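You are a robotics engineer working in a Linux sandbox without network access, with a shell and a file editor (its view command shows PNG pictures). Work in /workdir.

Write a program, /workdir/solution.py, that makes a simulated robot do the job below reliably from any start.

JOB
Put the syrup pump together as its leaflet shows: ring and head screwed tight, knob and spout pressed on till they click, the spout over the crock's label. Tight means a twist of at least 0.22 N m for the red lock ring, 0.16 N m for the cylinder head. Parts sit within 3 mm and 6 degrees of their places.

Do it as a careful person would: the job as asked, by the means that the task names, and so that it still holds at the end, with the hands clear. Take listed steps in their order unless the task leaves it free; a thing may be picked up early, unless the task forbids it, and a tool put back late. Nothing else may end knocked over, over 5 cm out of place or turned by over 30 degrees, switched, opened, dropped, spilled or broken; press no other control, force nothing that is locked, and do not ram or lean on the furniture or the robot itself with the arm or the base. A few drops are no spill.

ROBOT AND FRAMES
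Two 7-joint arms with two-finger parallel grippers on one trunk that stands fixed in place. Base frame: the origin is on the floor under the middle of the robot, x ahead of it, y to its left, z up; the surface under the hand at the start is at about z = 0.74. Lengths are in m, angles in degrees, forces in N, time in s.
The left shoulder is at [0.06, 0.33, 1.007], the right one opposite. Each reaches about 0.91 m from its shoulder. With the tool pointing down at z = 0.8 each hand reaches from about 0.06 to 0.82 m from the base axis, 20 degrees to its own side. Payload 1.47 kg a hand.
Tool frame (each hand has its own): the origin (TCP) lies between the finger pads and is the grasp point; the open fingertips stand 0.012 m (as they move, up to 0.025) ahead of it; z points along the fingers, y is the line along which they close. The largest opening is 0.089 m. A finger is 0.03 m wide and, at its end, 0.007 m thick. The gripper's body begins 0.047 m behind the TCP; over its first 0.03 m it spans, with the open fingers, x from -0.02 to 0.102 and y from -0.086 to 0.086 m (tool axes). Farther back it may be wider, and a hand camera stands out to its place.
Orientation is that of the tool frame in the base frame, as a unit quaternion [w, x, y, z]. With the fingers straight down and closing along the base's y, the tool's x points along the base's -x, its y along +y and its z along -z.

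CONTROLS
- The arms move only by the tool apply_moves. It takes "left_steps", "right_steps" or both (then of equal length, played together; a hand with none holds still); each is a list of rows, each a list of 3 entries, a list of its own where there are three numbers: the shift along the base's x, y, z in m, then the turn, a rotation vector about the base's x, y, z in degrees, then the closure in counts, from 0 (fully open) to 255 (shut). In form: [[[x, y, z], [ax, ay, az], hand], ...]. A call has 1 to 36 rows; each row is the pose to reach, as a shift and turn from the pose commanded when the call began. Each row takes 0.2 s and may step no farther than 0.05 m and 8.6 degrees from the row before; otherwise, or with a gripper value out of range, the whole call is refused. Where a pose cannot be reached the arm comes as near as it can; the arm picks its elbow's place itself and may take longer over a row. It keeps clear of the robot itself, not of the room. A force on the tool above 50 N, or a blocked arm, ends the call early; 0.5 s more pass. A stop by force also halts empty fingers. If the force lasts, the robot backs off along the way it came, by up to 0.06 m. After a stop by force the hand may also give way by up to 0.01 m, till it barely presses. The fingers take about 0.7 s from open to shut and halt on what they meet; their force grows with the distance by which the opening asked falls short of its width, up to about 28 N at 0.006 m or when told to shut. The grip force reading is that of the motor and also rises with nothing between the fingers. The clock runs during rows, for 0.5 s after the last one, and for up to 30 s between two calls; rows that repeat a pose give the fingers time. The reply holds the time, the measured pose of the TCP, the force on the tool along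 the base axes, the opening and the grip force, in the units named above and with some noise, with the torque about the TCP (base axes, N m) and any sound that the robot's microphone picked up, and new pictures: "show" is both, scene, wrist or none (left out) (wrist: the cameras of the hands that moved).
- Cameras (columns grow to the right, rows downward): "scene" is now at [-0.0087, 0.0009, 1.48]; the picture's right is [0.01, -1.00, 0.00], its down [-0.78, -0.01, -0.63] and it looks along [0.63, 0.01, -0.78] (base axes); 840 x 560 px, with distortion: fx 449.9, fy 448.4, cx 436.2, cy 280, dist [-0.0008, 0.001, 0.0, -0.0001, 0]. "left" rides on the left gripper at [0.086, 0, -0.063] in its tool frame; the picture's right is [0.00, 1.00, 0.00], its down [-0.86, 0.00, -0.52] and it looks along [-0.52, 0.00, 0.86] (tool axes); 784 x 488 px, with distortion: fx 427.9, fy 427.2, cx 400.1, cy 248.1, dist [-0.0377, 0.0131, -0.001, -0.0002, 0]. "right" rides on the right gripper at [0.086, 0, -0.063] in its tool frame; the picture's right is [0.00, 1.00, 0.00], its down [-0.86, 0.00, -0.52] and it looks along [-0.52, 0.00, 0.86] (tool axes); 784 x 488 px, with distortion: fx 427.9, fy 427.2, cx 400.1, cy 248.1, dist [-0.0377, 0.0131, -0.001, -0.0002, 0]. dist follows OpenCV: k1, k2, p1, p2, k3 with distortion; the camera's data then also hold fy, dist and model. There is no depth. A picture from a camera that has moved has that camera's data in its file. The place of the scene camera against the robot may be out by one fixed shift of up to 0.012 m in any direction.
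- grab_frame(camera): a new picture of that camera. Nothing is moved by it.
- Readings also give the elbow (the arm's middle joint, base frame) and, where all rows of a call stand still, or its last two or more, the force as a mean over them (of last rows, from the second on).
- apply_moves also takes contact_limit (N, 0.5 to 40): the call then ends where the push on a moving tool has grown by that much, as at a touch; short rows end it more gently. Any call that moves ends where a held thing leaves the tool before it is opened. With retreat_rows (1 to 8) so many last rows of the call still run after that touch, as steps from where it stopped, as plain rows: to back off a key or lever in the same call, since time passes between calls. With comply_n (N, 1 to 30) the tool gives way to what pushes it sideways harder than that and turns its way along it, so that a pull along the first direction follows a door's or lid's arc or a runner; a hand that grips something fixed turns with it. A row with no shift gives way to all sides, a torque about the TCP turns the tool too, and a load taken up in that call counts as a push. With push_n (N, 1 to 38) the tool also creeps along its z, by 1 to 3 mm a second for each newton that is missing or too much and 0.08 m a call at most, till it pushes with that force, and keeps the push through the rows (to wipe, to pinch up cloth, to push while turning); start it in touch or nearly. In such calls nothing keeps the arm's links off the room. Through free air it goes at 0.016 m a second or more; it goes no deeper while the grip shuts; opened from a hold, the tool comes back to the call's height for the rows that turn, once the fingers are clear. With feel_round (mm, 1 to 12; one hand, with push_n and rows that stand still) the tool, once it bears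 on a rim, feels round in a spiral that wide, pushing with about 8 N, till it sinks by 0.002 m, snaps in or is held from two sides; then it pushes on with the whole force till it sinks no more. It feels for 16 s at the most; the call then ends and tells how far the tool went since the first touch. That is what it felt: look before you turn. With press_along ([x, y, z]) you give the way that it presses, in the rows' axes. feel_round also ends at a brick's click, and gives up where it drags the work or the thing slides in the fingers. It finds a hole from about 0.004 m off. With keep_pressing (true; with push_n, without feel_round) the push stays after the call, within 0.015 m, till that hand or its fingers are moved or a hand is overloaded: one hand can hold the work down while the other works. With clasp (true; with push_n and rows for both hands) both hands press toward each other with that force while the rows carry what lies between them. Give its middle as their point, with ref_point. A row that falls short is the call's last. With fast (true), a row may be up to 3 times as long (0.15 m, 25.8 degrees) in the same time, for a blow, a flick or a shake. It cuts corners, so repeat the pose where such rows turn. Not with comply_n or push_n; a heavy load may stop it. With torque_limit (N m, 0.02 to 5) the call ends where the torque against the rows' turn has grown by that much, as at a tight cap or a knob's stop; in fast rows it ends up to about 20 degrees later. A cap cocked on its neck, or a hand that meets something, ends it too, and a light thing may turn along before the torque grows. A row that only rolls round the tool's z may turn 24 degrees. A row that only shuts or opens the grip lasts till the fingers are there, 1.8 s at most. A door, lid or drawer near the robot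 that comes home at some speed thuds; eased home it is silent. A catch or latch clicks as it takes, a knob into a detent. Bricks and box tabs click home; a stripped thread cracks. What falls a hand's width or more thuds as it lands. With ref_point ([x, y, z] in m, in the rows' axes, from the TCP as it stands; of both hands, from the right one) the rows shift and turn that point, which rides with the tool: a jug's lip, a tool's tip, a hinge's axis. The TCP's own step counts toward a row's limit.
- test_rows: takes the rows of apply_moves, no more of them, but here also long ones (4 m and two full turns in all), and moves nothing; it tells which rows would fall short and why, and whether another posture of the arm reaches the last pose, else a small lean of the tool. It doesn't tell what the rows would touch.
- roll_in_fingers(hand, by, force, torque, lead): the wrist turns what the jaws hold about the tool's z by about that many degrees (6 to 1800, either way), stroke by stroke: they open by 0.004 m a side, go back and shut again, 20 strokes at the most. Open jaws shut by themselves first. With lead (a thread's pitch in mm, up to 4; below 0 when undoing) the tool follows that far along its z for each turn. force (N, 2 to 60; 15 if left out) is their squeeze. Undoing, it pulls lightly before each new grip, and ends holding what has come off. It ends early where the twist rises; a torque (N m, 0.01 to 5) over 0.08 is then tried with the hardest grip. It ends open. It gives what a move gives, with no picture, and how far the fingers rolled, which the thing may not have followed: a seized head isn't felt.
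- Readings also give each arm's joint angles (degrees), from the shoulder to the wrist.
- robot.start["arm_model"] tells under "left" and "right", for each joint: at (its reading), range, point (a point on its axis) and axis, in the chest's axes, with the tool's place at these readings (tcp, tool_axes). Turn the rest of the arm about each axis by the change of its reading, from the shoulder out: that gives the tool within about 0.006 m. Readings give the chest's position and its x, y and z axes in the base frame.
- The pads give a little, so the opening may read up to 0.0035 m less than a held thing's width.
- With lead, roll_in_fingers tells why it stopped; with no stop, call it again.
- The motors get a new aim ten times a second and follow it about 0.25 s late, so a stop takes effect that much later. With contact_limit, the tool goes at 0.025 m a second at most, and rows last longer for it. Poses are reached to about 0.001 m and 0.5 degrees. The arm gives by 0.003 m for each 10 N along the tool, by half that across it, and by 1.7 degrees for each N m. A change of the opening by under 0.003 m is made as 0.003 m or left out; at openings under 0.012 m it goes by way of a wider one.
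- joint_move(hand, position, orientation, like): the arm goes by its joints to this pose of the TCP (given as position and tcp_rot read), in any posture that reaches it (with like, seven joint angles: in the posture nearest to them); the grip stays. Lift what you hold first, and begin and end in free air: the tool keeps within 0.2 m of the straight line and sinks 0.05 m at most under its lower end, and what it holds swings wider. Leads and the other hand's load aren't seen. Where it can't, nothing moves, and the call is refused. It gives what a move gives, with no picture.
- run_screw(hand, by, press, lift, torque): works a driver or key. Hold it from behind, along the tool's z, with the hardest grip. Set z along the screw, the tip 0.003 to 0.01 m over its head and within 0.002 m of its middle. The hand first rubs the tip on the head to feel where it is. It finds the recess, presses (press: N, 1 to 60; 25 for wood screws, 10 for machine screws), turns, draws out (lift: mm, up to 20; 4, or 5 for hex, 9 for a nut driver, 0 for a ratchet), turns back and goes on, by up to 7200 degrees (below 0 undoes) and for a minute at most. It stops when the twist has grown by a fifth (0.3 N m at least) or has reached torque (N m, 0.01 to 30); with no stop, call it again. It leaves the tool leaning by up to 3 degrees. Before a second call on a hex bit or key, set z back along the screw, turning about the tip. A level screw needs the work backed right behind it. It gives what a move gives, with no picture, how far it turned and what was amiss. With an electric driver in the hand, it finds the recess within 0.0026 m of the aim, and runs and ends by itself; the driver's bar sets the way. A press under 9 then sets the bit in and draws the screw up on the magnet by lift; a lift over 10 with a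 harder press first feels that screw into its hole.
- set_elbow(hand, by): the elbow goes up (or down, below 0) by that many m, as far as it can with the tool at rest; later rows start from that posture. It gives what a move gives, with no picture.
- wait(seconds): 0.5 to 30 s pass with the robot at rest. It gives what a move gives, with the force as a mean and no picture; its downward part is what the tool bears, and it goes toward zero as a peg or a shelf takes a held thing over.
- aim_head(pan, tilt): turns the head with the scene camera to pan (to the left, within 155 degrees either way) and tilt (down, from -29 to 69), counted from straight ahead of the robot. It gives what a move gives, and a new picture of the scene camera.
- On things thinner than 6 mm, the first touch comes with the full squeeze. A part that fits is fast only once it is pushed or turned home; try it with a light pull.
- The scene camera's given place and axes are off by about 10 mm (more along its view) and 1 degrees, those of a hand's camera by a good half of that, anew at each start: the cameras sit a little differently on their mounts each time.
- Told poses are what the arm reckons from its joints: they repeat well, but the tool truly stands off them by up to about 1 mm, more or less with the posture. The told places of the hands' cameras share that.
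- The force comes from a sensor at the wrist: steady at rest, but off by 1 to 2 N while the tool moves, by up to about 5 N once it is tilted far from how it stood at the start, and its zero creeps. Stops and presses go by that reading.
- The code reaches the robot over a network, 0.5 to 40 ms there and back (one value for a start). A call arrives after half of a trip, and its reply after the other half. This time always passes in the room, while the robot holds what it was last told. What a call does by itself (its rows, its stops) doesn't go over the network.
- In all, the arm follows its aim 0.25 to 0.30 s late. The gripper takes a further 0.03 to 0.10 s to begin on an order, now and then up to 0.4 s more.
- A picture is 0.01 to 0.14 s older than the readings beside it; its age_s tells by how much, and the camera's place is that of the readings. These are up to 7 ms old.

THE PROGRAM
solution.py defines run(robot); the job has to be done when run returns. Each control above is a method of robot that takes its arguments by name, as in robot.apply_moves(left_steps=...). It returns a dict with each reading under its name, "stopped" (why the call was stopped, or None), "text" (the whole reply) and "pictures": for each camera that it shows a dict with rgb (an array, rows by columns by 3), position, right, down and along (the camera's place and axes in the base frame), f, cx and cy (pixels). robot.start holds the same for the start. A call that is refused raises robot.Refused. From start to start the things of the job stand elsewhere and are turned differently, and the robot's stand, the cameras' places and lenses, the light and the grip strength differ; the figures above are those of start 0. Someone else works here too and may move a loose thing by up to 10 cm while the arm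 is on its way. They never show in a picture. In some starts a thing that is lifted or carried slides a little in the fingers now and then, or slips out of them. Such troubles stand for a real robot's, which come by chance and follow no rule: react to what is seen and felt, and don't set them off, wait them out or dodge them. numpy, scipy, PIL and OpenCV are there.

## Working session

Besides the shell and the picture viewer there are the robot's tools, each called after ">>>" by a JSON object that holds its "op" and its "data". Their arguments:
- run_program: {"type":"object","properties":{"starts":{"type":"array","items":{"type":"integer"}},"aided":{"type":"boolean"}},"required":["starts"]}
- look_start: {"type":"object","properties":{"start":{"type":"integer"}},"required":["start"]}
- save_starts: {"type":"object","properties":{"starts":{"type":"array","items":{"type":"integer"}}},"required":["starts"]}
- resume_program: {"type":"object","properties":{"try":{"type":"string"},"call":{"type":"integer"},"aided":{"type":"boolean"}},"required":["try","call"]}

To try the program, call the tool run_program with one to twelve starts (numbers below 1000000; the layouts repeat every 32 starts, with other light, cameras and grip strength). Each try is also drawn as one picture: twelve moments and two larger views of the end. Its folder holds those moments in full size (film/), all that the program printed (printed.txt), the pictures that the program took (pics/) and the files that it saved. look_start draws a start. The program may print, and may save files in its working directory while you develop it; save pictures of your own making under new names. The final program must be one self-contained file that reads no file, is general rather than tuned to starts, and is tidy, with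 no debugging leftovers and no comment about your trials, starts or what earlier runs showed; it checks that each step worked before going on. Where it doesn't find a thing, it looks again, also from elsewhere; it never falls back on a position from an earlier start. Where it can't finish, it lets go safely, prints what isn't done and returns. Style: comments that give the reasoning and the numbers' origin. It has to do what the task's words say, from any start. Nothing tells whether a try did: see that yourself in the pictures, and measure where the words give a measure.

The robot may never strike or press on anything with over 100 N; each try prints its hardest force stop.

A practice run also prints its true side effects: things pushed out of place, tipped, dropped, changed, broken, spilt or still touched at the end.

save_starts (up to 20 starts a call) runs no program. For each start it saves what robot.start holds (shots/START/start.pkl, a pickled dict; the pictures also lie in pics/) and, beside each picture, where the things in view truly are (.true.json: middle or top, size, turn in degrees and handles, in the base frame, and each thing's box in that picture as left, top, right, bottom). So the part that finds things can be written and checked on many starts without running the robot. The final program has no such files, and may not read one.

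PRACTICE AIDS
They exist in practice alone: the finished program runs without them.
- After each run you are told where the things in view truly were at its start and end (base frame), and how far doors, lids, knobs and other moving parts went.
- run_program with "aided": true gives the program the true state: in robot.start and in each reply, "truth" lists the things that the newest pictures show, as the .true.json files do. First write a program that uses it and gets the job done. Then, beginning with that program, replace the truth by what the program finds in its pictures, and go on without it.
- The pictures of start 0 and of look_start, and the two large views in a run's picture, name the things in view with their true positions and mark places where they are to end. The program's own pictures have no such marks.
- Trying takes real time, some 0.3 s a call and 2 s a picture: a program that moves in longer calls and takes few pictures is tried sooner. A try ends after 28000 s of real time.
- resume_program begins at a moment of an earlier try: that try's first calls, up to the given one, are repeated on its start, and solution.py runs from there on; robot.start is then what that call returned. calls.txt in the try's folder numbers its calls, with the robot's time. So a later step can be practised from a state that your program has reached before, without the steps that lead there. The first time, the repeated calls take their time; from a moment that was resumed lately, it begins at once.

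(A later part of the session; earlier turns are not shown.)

View /workdir/dev/a.png

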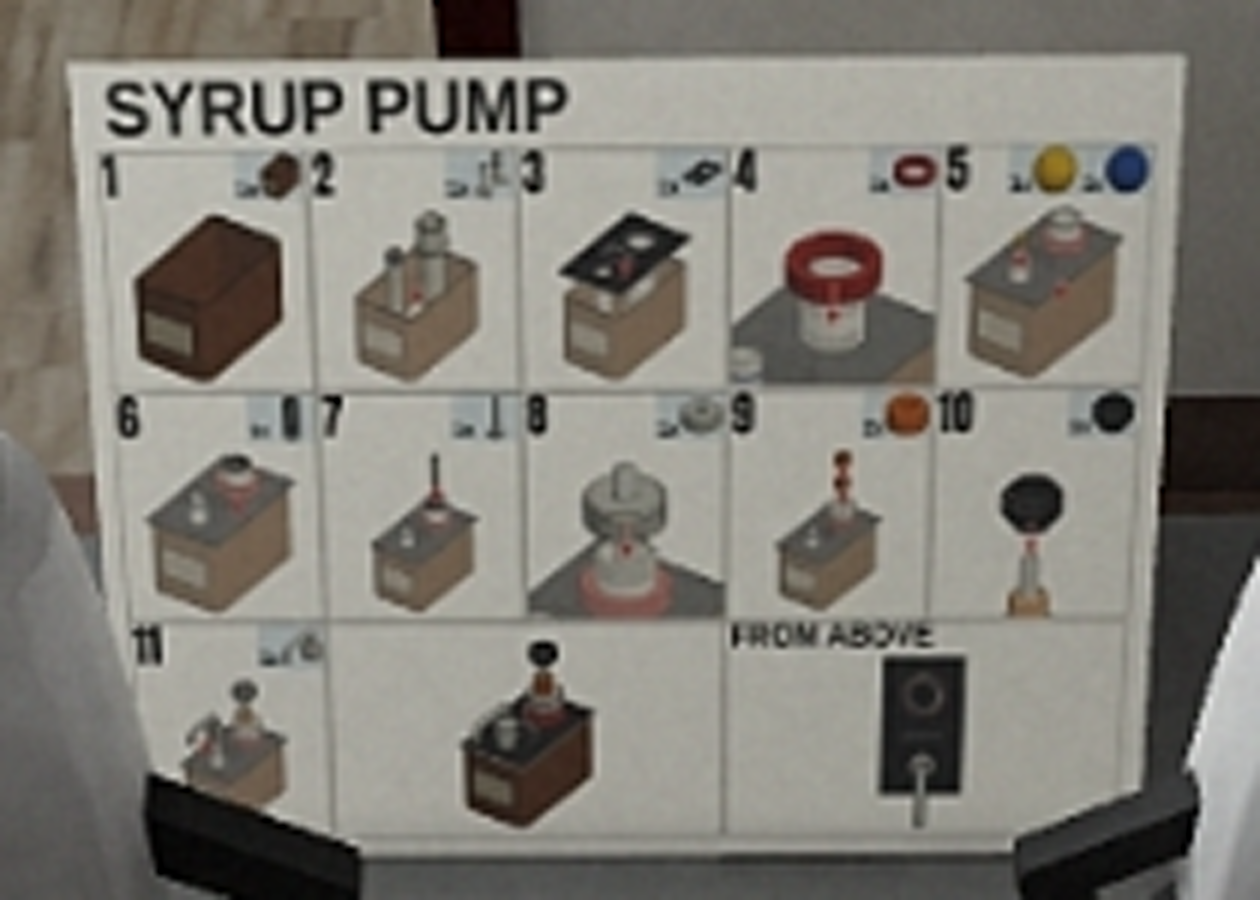

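```bash
cd /workdir; python3 - <<'E'
import json,collections,numpy as np
T=collections.defaultdict(list)
for s in range(32):
    seen={}
    for c in ['scene','left','right']:
        for t in json.load(open(f'shots/{s}/pics/000_{c}.true.json'))['things']:
            seen[(t['name'],tuple(t['centre']))]=t
    for (n,_),t in seen.items(): T[n].append((s,t))
for n,l in T.items():
    c=np.array([t['centre'] for s,t in l])
    print('==',n,len(l),c.min(0),c.max(0),set(tuple(t['size']) for s,t in l),collections.Counter((t['tilt'],tuple(t['foot_top_z'])) for s,t in l))
print([(s,t['yaw']) for s,t in T['pump spout']])
print([(s,t['centre'][:2],t['yaw']) for s,t in T['drying board']])
E
python3 - <<'E'
import cv2,numpy as np
for k in range(2):
    ims=[]
    for s in range(16*k,16*k+16):
        im=cv2.imread(f'/workdir/shots/{s}/pics/000_scene.png')[20:420,140:740]
        im=cv2.resize(im,(480,320),interpolation=cv2.INTER_AREA)
        cv2.putText(im,str(s),(5,25),0,0.8,(0,255,255),2); ims.append(im)
    cv2.imwrite(f'/workdir/dev/sheet{k}.jpg',np.vstack([np.hstack(ims[4*i:4*i+4]) for i in range(4)]))
E
```

```text
== syrup crock 32 [ 0.424 -0.048  0.79 ] [0.727 0.16  0.79 ] {(0.1, 0.17, 0.1)} Counter({(0, (0.74, 0.84)): 32})
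== pump body 32 [0.43  0.087 0.804] [0.725 0.306 0.804] {(0.086, 0.156, 0.129)} Counter({(0, (0.74, 0.869)): 32})
== crock cover 32 [0.46  0.225 0.748] [0.727 0.461 0.748] {(0.104, 0.174, 0.016)} Counter({(0, (0.74, 0.756)): 32})
== large valve ball 32 [ 0.273 -0.247  0.749] [0.796 0.274 0.757] {(0.019, 0.019, 0.019)} Counter({(0, (0.74, 0.759)): 26, (0, (0.748, 0.767)): 6})
== small valve ball 31 [ 0.335 -0.28   0.746] [0.87  0.293 0.754] {(0.013, 0.013, 0.013)} Counter({(0, (0.74, 0.753)): 18, (0, (0.748, 0.761)): 13})
== pump spring 32 [ 0.303 -0.368  0.754] [0.791 0.202 0.783] {(0.028, 0.028, 0.07)} Counter({(0, (0.74, 0.81)): 16, (0, (0.748, 0.818)): 11, (54, (0.735, 0.808)): 1, (90, (0.737, 0.771)): 1, (90, (0.736, 0.771)): 1, (47, (0.74, 0.809)): 1, (90, (0.735, 0.774)): 1})
== plunger 32 [ 0.323 -0.32   0.75 ] [0.785 0.138 0.797] {(0.029, 0.029, 0.095)} Counter({(0, (0.748, 0.843)): 15, (0, (0.74, 0.835)): 10, (5, (0.747, 0.846)): 2, (6, (0.747, 0.846)): 1, (61, (0.736, 0.812)): 1, (51, (0.734, 0.826)): 1, (24, (0.739, 0.841)): 1, (97, (0.724, 0.777)): 1})
== portion collar 63 [ 0.248 -0.295  0.746] [0.892 0.319 0.754] {(0.026, 0.026, 0.012)} Counter({(0, (0.74, 0.752)): 37, (0, (0.748, 0.76)): 22, (32, (0.739, 0.764)): 1, (29, (0.738, 0.766)): 1, (22, (0.738, 0.763)): 1, (35, (0.739, 0.766)): 1})
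== red lock ring 32 [ 0.285 -0.096  0.746] [0.739 0.482 0.746] {(0.056, 0.056, 0.012)} Counter({(0, (0.74, 0.752)): 32})
== cylinder head 32 [0.291 0.026 0.748] [0.566 0.451 0.748] {(0.05, 0.05, 0.017)} Counter({(0, (0.74, 0.757)): 32})
== pump knob 32 [ 0.363 -0.369  0.753] [0.897 0.283 0.763] {(0.04, 0.04, 0.027)} Counter({(0, (0.74, 0.767)): 17, (0, (0.748, 0.775)): 11, (7, (0.746, 0.779)): 1, (54, (0.73, 0.784)): 1, (52, (0.726, 0.787)): 1, (90, (0.734, 0.786)): 1})
== pump spout 32 [ 0.366 -0.342  0.751] [0.736 0.087 0.775] {(0.03, 0.094, 0.056)} Counter({(108, (0.729, 0.775)): 14, (3, (0.745, 0.806)): 11, (3, (0.744, 0.806)): 5, (90, (0.73, 0.771)): 1, (112, (0.724, 0.791)): 1})
== drying board 29 [ 0.388 -0.23   0.754] [ 0.715 -0.03   0.754] {(0.2, 0.27, 0.028)} Counter({(0, (0.74, 0.768)): 29})
== crumb pan 23 [ 0.4   -0.5    0.749] [ 0.6   -0.3    0.749] {(0.17, 0.11, 0.018)} Counter({(0, (0.74, 0.758)): 23})
== black roller 27 [ 0.475 -0.406  0.765] [ 0.775 -0.205  0.765] {(0.036, 0.036, 0.15)} Counter({(90, (0.747, 0.783)): 24, (90, (0.746, 0.784)): 2, (90, (0.743, 0.787)): 1})
== red roller 6 [ 0.475 -0.467  0.765] [ 0.675 -0.267  0.765] {(0.036, 0.036, 0.15)} Counter({(90, (0.747, 0.783)): 6})
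[(0, -162.0), (1, 3.0), (2, 14.0), (3, -90.0), (4, 26.0), (5, -90.0), (6, -90.0), (7, -90.0), (8, -90.0), (9, -92.0), (10, -90.0), (11, 13.0), (12, 163.0), (13, 91.0), (14, -90.0), (15, -90.0), (16, -46.0), (17, -53.0), (18, -87.0), (19, -90.0), (20, -84.0), (21, -90.0), (22, 33.0), (23, 81.0), (24, 44.0), (25, -90.0), (26, -4.0), (27, -90.0), (28, -90.0), (29, 17.0), (30, 98.0), (31, -90.0)]
[(0, [0.615, -0.13], -90.0), (1, [0.565, -0.18], -90.0), (2, [0.515, -0.23], -90.0), (3, [0.558, -0.043], -90.0), (4, [0.615, -0.13], -90.0), (5, [0.565, -0.18], -90.0), (6, [0.565, -0.03], -90.0), (7, [0.565, -0.08], -90.0), (9, [0.617, -0.127], -92.0), (10, [0.615, -0.13], -90.0), (11, [0.565, -0.13], -90.0), (12, [0.388, -0.121], -91.0), (13, [0.715, -0.03], -90.0), (14, [0.515, -0.13], -90.0), (15, [0.615, -0.08], -90.0), (16, [0.515, -0.23], -90.0), (17, [0.602, -0.098], -84.0), (18, [0.582, -0.124], -87.0), (19, [0.565, -0.08], -90.0), (21, [0.515, -0.08], -90.0), (22, [0.665, -0.08], -90.0), (23, [0.465, -0.08], -90.0), (24, [0.563, -0.04], -92.0), (26, [0.615, -0.13], -90.0), (27, [0.615, -0.23], -90.0), (28, [0.615, -0.18], -90.0), (29, [0.565, -0.18], -90.0), (30, [0.577, -0.098], -89.0), (31, [0.515, -0.03], -90.0)]
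```

View /workdir/dev/sheet1.jpg

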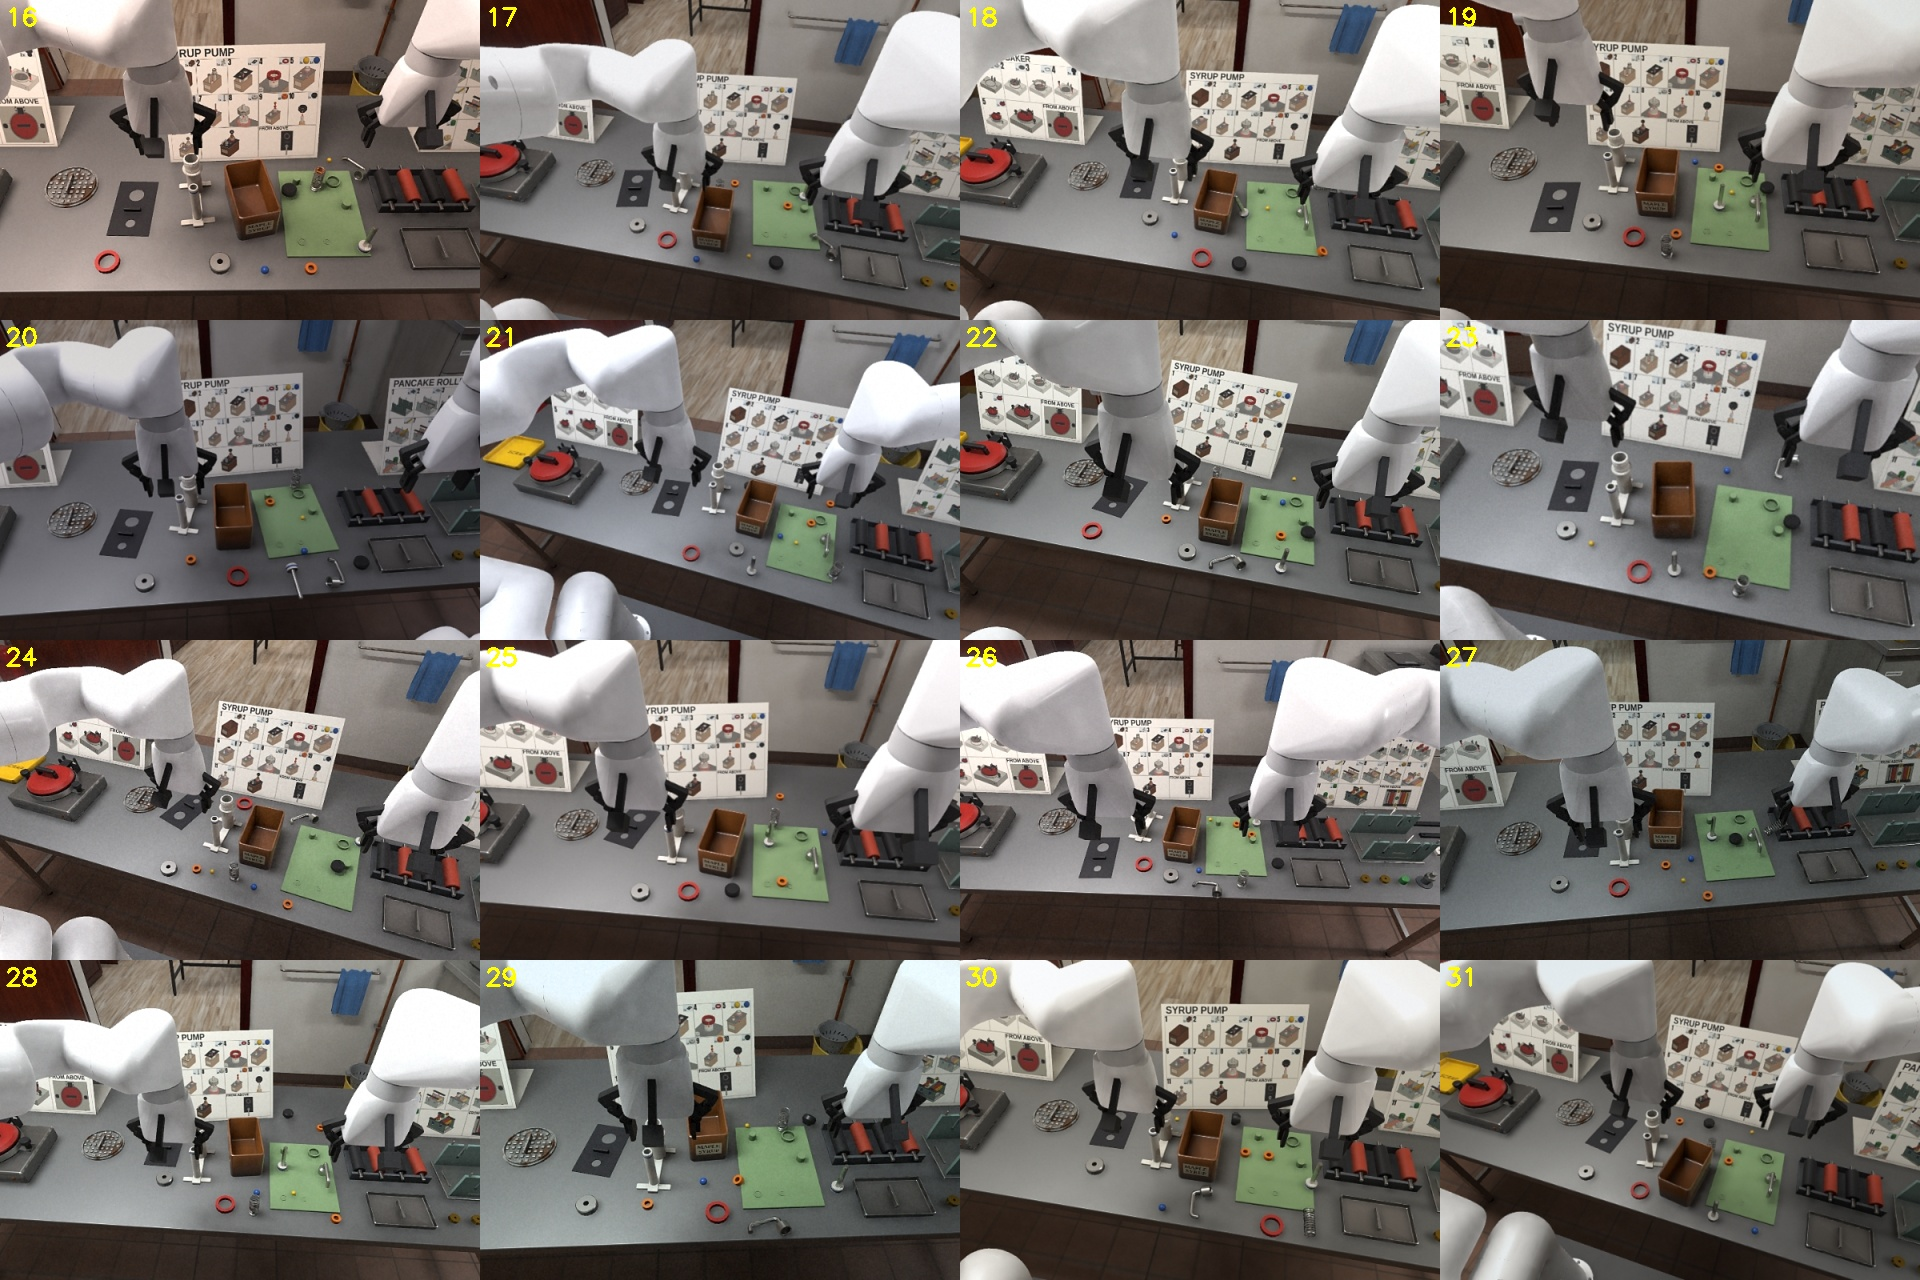

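```bash
cd /workdir; cat > solution.py <<'E'
import numpy as np, pickle, os, time
from scipy.spatial.transform import Rotation as Rot
def R_of(q): return Rot.from_quat([q[1],q[2],q[3],q[0]]).as_matrix()
DOWN=np.diag([-1.,1,-1])
def Rz(a): return Rot.from_euler('z',a,degrees=True).as_matrix()
def Ry(a): return Rot.from_euler('y',a,degrees=True).as_matrix()
class A:
    def __init__(s,robot): s.r=robot; s.last=robot.start
    def pose(s,h): return np.array(s.last[h+'_position']),R_of(s.last[h+'_tcp_rot'])
    def go(s,h,p,R,g=0):
        p0,R0=s.pose(h); d=np.array(p)-p0; w=Rot.from_matrix(R@R0.T).as_rotvec(degrees=True)
        n=int(max(np.linalg.norm(d)/0.04,np.linalg.norm(w)/8))+1
        rows=[[(d*(i+1)/n).tolist(),(w*(i+1)/n).tolist(),g] for i in range(n)]
        rows.append(rows[-1])
        s.last=s.r.apply_moves(**{h+'_steps':rows})
        p1,R1=s.pose(h)
        print(h,np.round(p,3),'err',np.round(p1-p,4),np.round(Rot.from_matrix(R1@R.T).as_rotvec(degrees=True),2),s.last['stopped'],s.last[h+'_joint angles'])
    def look(s,h,t,dist,yaw,pitch):
        R=Rz(yaw)@Ry(31-pitch)@DOWN
        c=np.array(t)-dist*R@np.array([-0.515,0,0.857])
        s.go(h,c-R@np.array([0.086,0,-0.063]),R)
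        t0=time.time(); f=s.r.grab_frame(camera=h); print('grab',time.time()-t0)
        return f
def run(robot):
    print(os.getcwd(), os.listdir('.'), [m for m in dir(robot) if not m.startswith('_')])
    a=A(robot)
    T={t['name']:t for t in robot.start['truth']} if isinstance(robot.start['truth'],list) else None
    if T is None: print(robot.start['truth']); return
    a.go('right',[0.35,-0.4,1.05],DOWN)
    print(a.last['text']); print(a.last.keys())
    print(robot.test_rows(left_steps=[[[0.6,0,-0.3],[0,0,0],0]]))
    print(robot.test_rows(left_steps=[[[0.1,0,-0.1],[0,0,-90],0]]))
    print(robot.test_rows(left_steps=[[[0.1,0,-0.1],[0,0,20],0]]))
    f=a.look('left',[0.93,0.0,0.87],0.27,0,65)
    print(f.keys(), f['text'])
    b=np.array(T['pump body']['centre'])
    a.go('left',[0.55,0.1,1.05],DOWN)
    a.look('left',b+[0,0,0.04],0.22,0,0)
    a.look('left',b+[0,0,0.04],0.22,10,31)
    a.look('left',b,0.24,10,65)
    c=np.array(T['syrup crock']['centre'])
    a.go('left',[0.5,0.1,1.0],DOWN)
    a.look('left',c,0.25,0,0)
    a.look('left',c,0.25,0,31)
    a.look('left',c,0.28,90,20)
    v=np.array(T['crock cover']['centre'])
    a.look('left',v,0.26,0,10)
    a.look('left',v,0.2,0,31)
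    a.go('left',[0.5,0.3,1.0],DOWN)
    a.look('left',T['red lock ring']['centre'],0.2,0,31)
    a.look('left',T['red lock ring']['centre'],0.15,0,55)
    a.look('left',T['cylinder head']['centre'],0.15,0,55)
    a.go('left',[0.35,0.4,1.05],DOWN)
    a.look('right',T['plunger']['centre'],0.2,0,60)
    a.look('right',T['pump spout']['centre'],0.16,0,10)
    a.look('right',T['pump spout']['centre'],0.15,0,55)
    a.look('right',T['drying board']['centre'],0.28,0,20)
    a.look('right',[0.70,-0.18,0.75],0.17,0,45)
    a.go('right',[0.35,-0.4,1.05],DOWN)
    r=robot.aim_head(pan=0,tilt=50); print(r['text'])
E
```

```text
(no output)
```

>>> {"op": "run_program", "data": {"starts": [0], "aided": true}}

```text
start 0: the program ran to its end; ended at 52 s after 44 calls; force stops 0; side effects: none; picture: runs/004_start0/film.png
truly, at the start (base frame, m): syrup crock middle [0.62, 0.049, 0.79], turned -91.0 degrees; pump body middle [0.591, 0.204, 0.804], turned -170.0 degrees; crock cover middle [0.727, 0.363, 0.748], turned 93.0 degrees; large valve ball middle [0.442, -0.09, 0.749], turned -80.0 degrees; small valve ball middle [0.662, -0.032, 0.754], turned -93.0 degrees; pump spring middle [0.693, 0.202, 0.775], turned -16.0 degrees; plunger middle [0.512, -0.048, 0.796], turned 54.0 degrees; portion collar middle [0.752, 0.01, 0.746], turned -135.0 degrees; portion collar middle [0.712, -0.224, 0.754], turned 59.0 degrees; red lock ring middle [0.467, 0.219, 0.746], turned 107.0 degrees; cylinder head middle [0.461, 0.059, 0.748], turned -23.0 degrees; pump knob middle [0.574, -0.099, 0.761], turned 107.0 degrees; pump spout middle [0.535, -0.257, 0.751], turned -162.0 degrees; drying board middle [0.615, -0.13, 0.754], turned -90.0 degrees;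 crumb pan middle [0.5, -0.4, 0.749], turned -90.0 degrees; black roller middle [0.675, -0.305, 0.765], turned -90.0 degrees
truly, at the end (base frame, m): syrup crock middle [0.62, 0.049, 0.79], turned -91.0 degrees; pump body middle [0.591, 0.204, 0.804], turned -170.0 degrees; crock cover middle [0.727, 0.363, 0.748], turned 93.0 degrees; large valve ball middle [0.442, -0.09, 0.749], turned -80.0 degrees; small valve ball middle [0.662, -0.032, 0.754], turned -93.0 degrees; pump spring middle [0.693, 0.202, 0.775], turned -16.0 degrees; plunger middle [0.512, -0.048, 0.796], turned 54.0 degrees; portion collar middle [0.752, 0.01, 0.746], turned -135.0 degrees; portion collar middle [0.712, -0.224, 0.754], turned 59.0 degrees; red lock ring middle [0.467, 0.219, 0.746], turned 107.0 degrees; cylinder head middle [0.461, 0.059, 0.748], turned -23.0 degrees; pump knob middle [0.574, -0.099, 0.761], turned 107.0 degrees; pump spout middle [0.535, -0.257, 0.751], turned -162.0 degrees; crumb pan middle [0.5, -0.4, 0.749], turned -90.0 degrees; brass thumb nut middle [0.48, -0.542, 0.748], turned -90.0 degrees; brass thumb nut middle [0.48, -0.604, 0.748], turned -90.0 degrees
.0358049869537354
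left [0.71  0.363 0.856] err [ 0.0001 -0.0009  0.0006] [-0.11 -0.11  0.  ] None [-15.5, 43.2, 18.7, 75.1, -14.1, 63.8, -175.4]
grab 0.7186541557312012
left [0.5 0.3 1. ] err [-0.0003  0.0002 -0.0003] [0.23 0.   0.11] None [-80.9, 48.7, 108.9, 115.3, -45.6, 86.6, -139.8]
left [0.45  0.219 0.854] err [-0.0001 -0.0006 -0.0003] [-0.11 -0.11  0.11] None [-73.0, 49.1, 95.6, 135.3, -55.8, 65.5, -123.1]
grab 0.7723865509033203
left [0.448 0.219 0.809] err [0.0005 0.0008 0.0007] [ 0.27  0.35 -0.18] None [-79.9, 41.5, 91.3, 151.5, -92.5, 42.2, -96.6]
grab 0.700202465057373
left [0.442 0.059 0.811] err [-0.0004 -0.0005 -0.0006] [-0.22 -0.13 -0.05] None [-39.2, 41.6, 80.8, 137.1, -87.4, 52.1, -78.9]
grab 0.6859650611877441
left [0.35 0.4  1.05] err [ 0.     -0.0001  0.0004] [-0.11 -0.23 -0.11] None [-107.5, 71.6, 135.8, 130.0, -44.3, 108.4, -141.8]
right [ 0.445 -0.048  0.883] err [ 0.0002  0.0005 -0.0004] [-0.22  0.04 -0.06] None [79.3, -1.5, -39.8, 140.3, -48.5, 25.7, -99.0]
grab 0.7033929824829102
right [ 0.565 -0.257  0.819] err [-0.     -0.0009  0.0009] [ 0.23 -0.02 -0.04] None [9.1, 33.7, -2.7, 93.3, 4.2, 73.8, -175.3]
grab 0.9758124351501465
right [ 0.516 -0.257  0.814] err [-0.0008  0.0001 -0.0003] [-0.2  -0.01 -0.16] None [23.3, 6.8, -17.7, 148.6, -29.2, 1.3, -144.7]
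grab 0.6929271221160889
right [ 0.592 -0.13   0.939] err [0.0009 0.0005 0.0004] [ 0.23  0.02 -0.02] None [17.7, 29.4, 1.9, 80.2, 2.9, 80.8, -161.3]
grab 0.8569297790527344
right [ 0.678 -0.18   0.83 ] err [-0.0006 -0.0003 -0.0004] [-0.01 -0.01  0.11] None [17.8, 32.1, -3.9, 100.8, -2.6, 33.6, -163.3]
grab 0.9737308025360107
right [ 0.35 -0.4   1.05] err [ 0.0008  0.0003 -0.0003] [0.23 0.11 0.  ] None [22.6, -40.5, -25.8, 134.2, -16.4, 83.8, -175.6]
time_s: 51.7
left_position: [0.3501, 0.4002, 1.0503]
left_tcp_rot: [0.002, 0.0, 1.0, -0.001]
left_contact_force: [-0.1, 0.1, 0.0]
left_torque: [-0.01, -0.01, -0.01]
left_width: 0.0887
left_grip_force: 0.0
left_joint angles: [-107.4, 71.6, 135.8, 129.9, -44.3, 108.4, -141.8]
left_elbow: [0.015, 0.5951, 1.135]
right_position: [0.3508, -0.3999, 1.0501]
right_tcp_rot: [-0.001, 0.0, 1.0, 0.001]
right_contact_force: [0.1, 0.4, 0.0]
right_torque: [-0.06, 0.02, -0.01]
right_width: 0.0887
right_grip_force: 0.0
right_joint angles: [22.7, -40.5, -25.8, 134.1, -16.4, 83.9, -175.6]
right_elbow: [-0.0741, -0.4111, 1.261]
chest position: [0.0002, 0.0, 1.007]
chest axes: [[1.0, 0.0, 0.0], [0.0, 1.0, 0.0], [0.0, 0.0, 1.0]]
head pan, tilt: [0.1, 50.0]
```

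```bash
cd /workdir/runs/004_start0; head -c 6000 printed.txt; ls . pics; head -20 calls.txt | cut -c1-200
```

```text
/workdir/runs/004_start0 ['.link', 'solution.py', 'printed.txt', 'pics'] ['Refused', 'start']
right [ 0.35 -0.4   1.05] err [-0.0004 -0.0001 -0.0002] [ 0.   -0.11  0.  ] None [57.1, -58.9, -42.5, 132.0, -35.7, 97.0, -153.3]
time_s: 2.2
left_position: [0.3647, 0.1427, 1.0951]
left_tcp_rot: [-0.001, 0.0, 1.0, 0.0]
left_contact_force: [0.1, -0.1, -0.3]
left_torque: [0.02, 0.01, 0.01]
left_width: 0.0887
left_grip_force: 0.1
left_joint angles: [63.0, -25.8, -24.1, 118.2, -10.2, 85.7, -138.0]
left_elbow: [0.0411, 0.4149, 1.292]
right_position: [0.3496, -0.4001, 1.0498]
right_tcp_rot: [0.001, 0.0, 1.0, 0.0]
right_contact_force: [0.1, 0.3, -0.1]
right_torque: [-0.03, 0.02, 0.0]
right_width: 0.0887
right_grip_force: 0.1
right_joint angles: [57.1, -58.9, -42.5, 132.0, -35.7, 97.0, -153.3]
right_elbow: [-0.0358, -0.543, 1.1919]
right joints allow a turn about the tool's z of: [360.0, -70.0]
chest position: [0.0002, 0.0, 1.007]
chest axes: [[1.0, -0.0001, 0.0], [0.0001, 1.0, 0.0], [0.0, 0.0, 1.0]]
head pan, tilt: [0.5, 50.8]
dict_keys(['stopped', 'text', 'time_s', 'left_position', 'left_tcp_rot', 'left_contact_force', 'left_torque', 'left_width', 'left_grip_force', 'left_joint angles', 'left_elbow', 'right_position', 'right_tcp_rot', 'right_contact_force', 'right_torque', 'right_width', 'right_grip_force', 'right_joint angles', 'right_elbow', "right joints allow a turn about the tool's z of", 'chest position', 'chest axes', 'head pan, tilt', 'truth', 'pictures'])
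{'stopped': None, 'text': 'left hand would fall short: row 1 (row 1: the arm is stretched; short by 0.248 m and 0.0 degrees; no clear posture reaches the last pose from here)', 'left hand would fall short': 'row 1 (row 1: the arm is stretched; short by 0.248 m and 0.0 degrees; no clear posture reaches the last pose from here)', 'truth': [{'name': 'syrup crock', 'centre': [0.62, 0.049, 0.79], 'size': [0.1, 0.17, 0.1], 'yaw': -91.0, 'tilt': 0, 'foot_top_z': [0.74, 0.84]}, {'name': 'pump body', 'centre': [0.591, 0.204, 0.804], 'size': [0.086, 0.156, 0.129], 'yaw': -170.0, 'tilt': 0, 'foot_top_z': [0.74, 0.869]}, {'name': 'crock cover', 'centre': [0.727, 0.363, 0.748], 'size': [0.104, 0.174, 0.016], 'yaw': 93.0, 'tilt': 0, 'foot_top_z': [0.74, 0.756]}, {'name': 'large valve ball', 'centre': [0.442, -0.09, 0.749], 'size': [0.019, 0.019, 0.019], 'yaw': -80.0, 'tilt': 0, 'foot_top_z': [0.74, 0.759]}, {'name': 'small valve ball', 'centre': [0.662, -0.032, 0.754], 'size': [0.013, 0.013, 0.013], 'yaw': -93.0, 'tilt': 0, 'foot_top_z': [0.748, 0.761]}, {'name': 'pump spring', 'centre': [0.693, 0.202, 0.775], 'size': [0.028, 0.028, 0.07], 'yaw': -16.0, 'tilt': 0, 'foot_top_z': [0.74, 0.81]}, {'name': 'plunger', 'centre': [0.512, -0.048, 0.796], 'size': [0.029, 0.029, 0.095], 'yaw': 54.0, 'tilt': 5, 'foot_top_z': [0.747, 0.846]}, {'name': 'portion collar', 'centre': [0.752, 0.01, 0.746], 'size': [0.026, 0.026, 0.012], 'yaw': -135.0, 'tilt': 0, 'foot_top_z': [0.74, 0.752]}, {'name': 'portion collar', 'centre': [0.712, -0.224, 0.754], 'size': [0.026, 0.026, 0.012], 'yaw': 59.0, 'tilt': 0, 'foot_top_z': [0.748, 0.76]}, {'name': 'red lock ring', 'centre': [0.467, 0.219, 0.746], 'size': [0.056, 0.056, 0.012], 'yaw': 107.0, 'tilt': 0, 'foot_top_z': [0.74, 0.752]}, {'name': 'cylinder head',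 'centre': [0.461, 0.059, 0.748], 'size': [0.05, 0.05, 0.017], 'yaw': -23.0, 'tilt': 0, 'foot_top_z': [0.74, 0.757]}, {'name': 'pump knob', 'centre': [0.574, -0.099, 0.761], 'size': [0.04, 0.04, 0.027], 'yaw': 107.0, 'tilt': 0, 'foot_top_z': [0.748, 0.775]}, {'name': 'pump spout', 'centre': [0.535, -0.257, 0.751], 'size': [0.03, 0.094, 0.056], 'yaw': -162.0, 'tilt': 90, 'foot_top_z': [0.73, 0.771]}, {'name': 'crumb pan', 'centre': [0.5, -0.4, 0.749], 'size': [0.17, 0.11, 0.018], 'yaw': -90.0, 'tilt': 0, 'foot_top_z': [0.74, 0.758]}, {'name': 'brass thumb nut', 'centre': [0.48, -0.542, 0.748], 'size': [0.028, 0.028, 0.016], 'yaw': -90.0, 'tilt': 0, 'foot_top_z': [0.74, 0.756]}, {'name': 'brass thumb nut', 'centre': [0.48, -0.604, 0.748], 'size': [0.028, 0.028, 0.016], 'yaw': -90.0, 'tilt': 0, 'foot_top_z': [0.74, 0.756]}], 'pictures': {}}
{'stopped': None, 'text': 'left hand would fall short: row 1 (row 1: joint 7 at its end (1 is at the shoulder); short by 0.016 m and 11.0 degrees; another posture of the arm reaches the last pose)', 'left hand would fall short': 'row 1 (row 1: joint 7 at its end (1 is at the shoulder); short by 0.016 m and 11.0 degrees; another posture of the arm reaches the last pose)', 'truth': [{'name': 'syrup crock', 'centre': [0.62, 0.049, 0.79], 'size': [0.1, 0.17, 0.1], 'yaw': -91.0, 'tilt': 0, 'foot_top_z': [0.74, 0.84]}, {'name': 'pump body', 'centre': [0.591, 0.204, 0.804], 'size': [0.086, 0.156, 0.129], 'yaw': -170.0, 'tilt': 0, 'foot_top_z': [0.74, 0.869]}, {'name': 'crock cover', 'centre': [0.727, 0.363, 0.748], 'size': [0.104, 0.174, 0.016], 'yaw': 93.0, 'tilt': 0, 'foot_top_z': [0.74, 0.756]}, {'name': 'large valve ball', 'centre': [0.442, -0.09, 0.749], 'size': [0.019, 0.019, 0.019], 'yaw': -80.0, 'tilt': 0, 'foot_top_z': [0.74, 0.759]},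 {'name': 'small valve ball', 'centre': [0.662, -0.032, 0.754], 'size': [0.013, 0.013, 0.013], 'yaw': -93.0, 'tilt': 0, 'foot_top_z': [0.748, 0.761]}, {'name': 'pump spring', 'centre': [0.693, 0.202, 0.775], 'size': [0.028, 0.028, 0.07], 'yaw': -16.0, 'tilt': 0, 'foot_top_z': [0.74, 0.81]}, {'name': 'plunger', 'centre': [0.512, -0.048, 0.796], 'size': [0.029, 0.029, 0.095], 'yaw': 54.0, 'tilt': 5, 'foot_top_z': [0.747, 0.846]}, {'name': 'portion collar', 'centre': [0.752, 0.01, 0.746], 'size': [0.026, 0.026, 0.012], 'yaw': -135.0, 'tilt': 0, 'foot_top_z': [0.74, 0.752]}, {'name': 'portion collar', 'centre': [0.712, -0.224, 0.754], 'size': [0.026, 0.026, 0.012], 'yaw': 59.0, 'tilt': 0, 'foot_top_z': [0.748, 0.76]}, {'name': 'red lock ring', 'centre': [0.467, 0.219, 0.746], 'size': [0.056, 0.056, 0.012], 'yaw': 107.0, 'tilt': 0, 'foot_top_z': [0.74, 0.752]}, {'name': 'cylinder head', 'centre': [0.461, 0.059, 0.74.:
calls.txt
film
film.png
pics
printed.txt
solution.py

pics:
000_left.json
000_left.png
000_right.json
000_right.png
000_scene.json
000_scene.png
007_left.json
007_left.png
010_left.json
010_left.png
013_left.json
013_left.png
015_left.json
015_left.png
019_left.json
019_left.png
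021_left.json
021_left.png
023_left.json
023_left.png
026_left.json
026_left.png
028_left.json
028_left.png
032_left.json
032_left.png
034_left.json
034_left.png
036_left.json
036_left.png
040_right.json
040_right.png
043_right.json
043_right.png
045_right.json
045_right.png
047_right.json
047_right.png
050_right.json
050_right.png
052_scene.json
052_scene.png
1 2.2 s apply_moves
2 2.2 s test_rows
3 2.2 s test_rows
4 2.2 s test_rows
5 5.5 s apply_moves
6 5.5 s grab_frame
7 7.7 s apply_moves
8 9.4 s apply_moves
9 9.4 s grab_frame
10 11.2 s apply_moves
11 11.2 s grab_frame
12 12.9 s apply_moves
13 12.9 s grab_frame
14 14.7 s apply_moves
15 16.8 s apply_moves
16 16.8 s grab_frame
17 18.3 s apply_moves
18 18.3 s grab_frame
19 21.5 s apply_moves
20 21.5 s grab_frame
```

View /workdir/runs/004_start0/film.png

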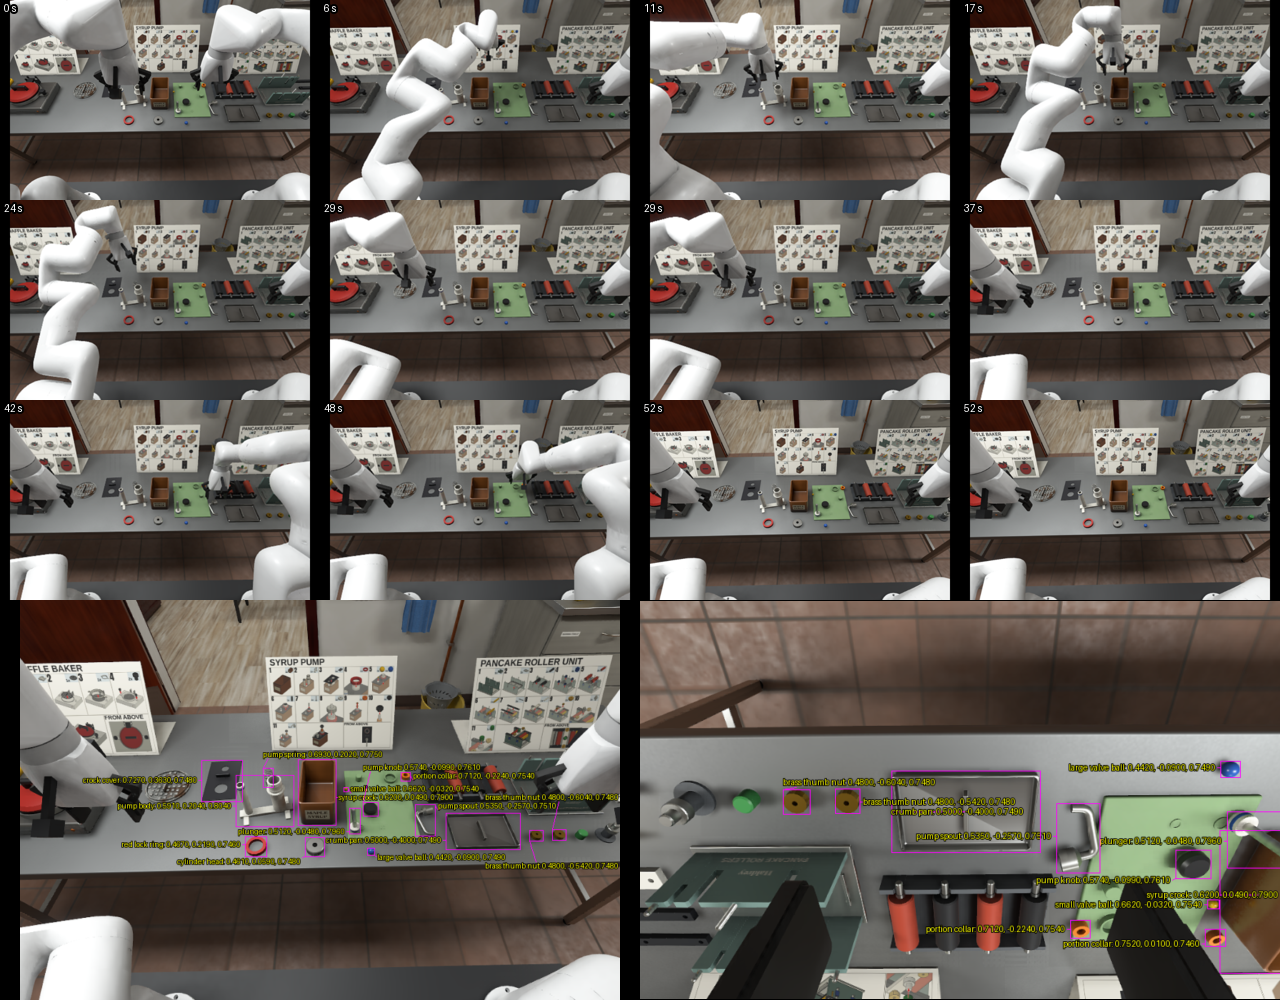

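```bash
cd /workdir; cat > dev/mont.py <<'E'
import sys,cv2,numpy as np,glob,os
# usage: mont.py out cols scale rot files...
out,cols,sc,rot=sys.argv[1],int(sys.argv[2]),float(sys.argv[3]),int(sys.argv[4])
ims=[]
for f in sys.argv[5:]:
    im=cv2.imread(f)
    if rot: im=im[::-1,::-1].copy()
    im=cv2.resize(im,(int(784*sc),int(488*sc)),interpolation=cv2.INTER_AREA if sc<1 else cv2.INTER_CUBIC)
    cv2.putText(im,os.path.basename(f)[:-4],(5,20),0,0.6,(0,255,255),2); ims.append(im)
while len(ims)%cols: ims.append(np.zeros_like(ims[0]))
cv2.imwrite(out,np.vstack([np.hstack(ims[i:i+cols]) for i in range(0,len(ims),cols)]))
E
P=runs/004_start0/pics; python3 dev/mont.py dev/a.png 1 1.8 1 $P/007_left.png;  python3 dev/mont.py dev/b.png 2 1 1 $P/010_left.png $P/013_left.png $P/015_left.png $P/019_left.png $P/021_left.png $P/023_left.png
```

```text
(no output)
```

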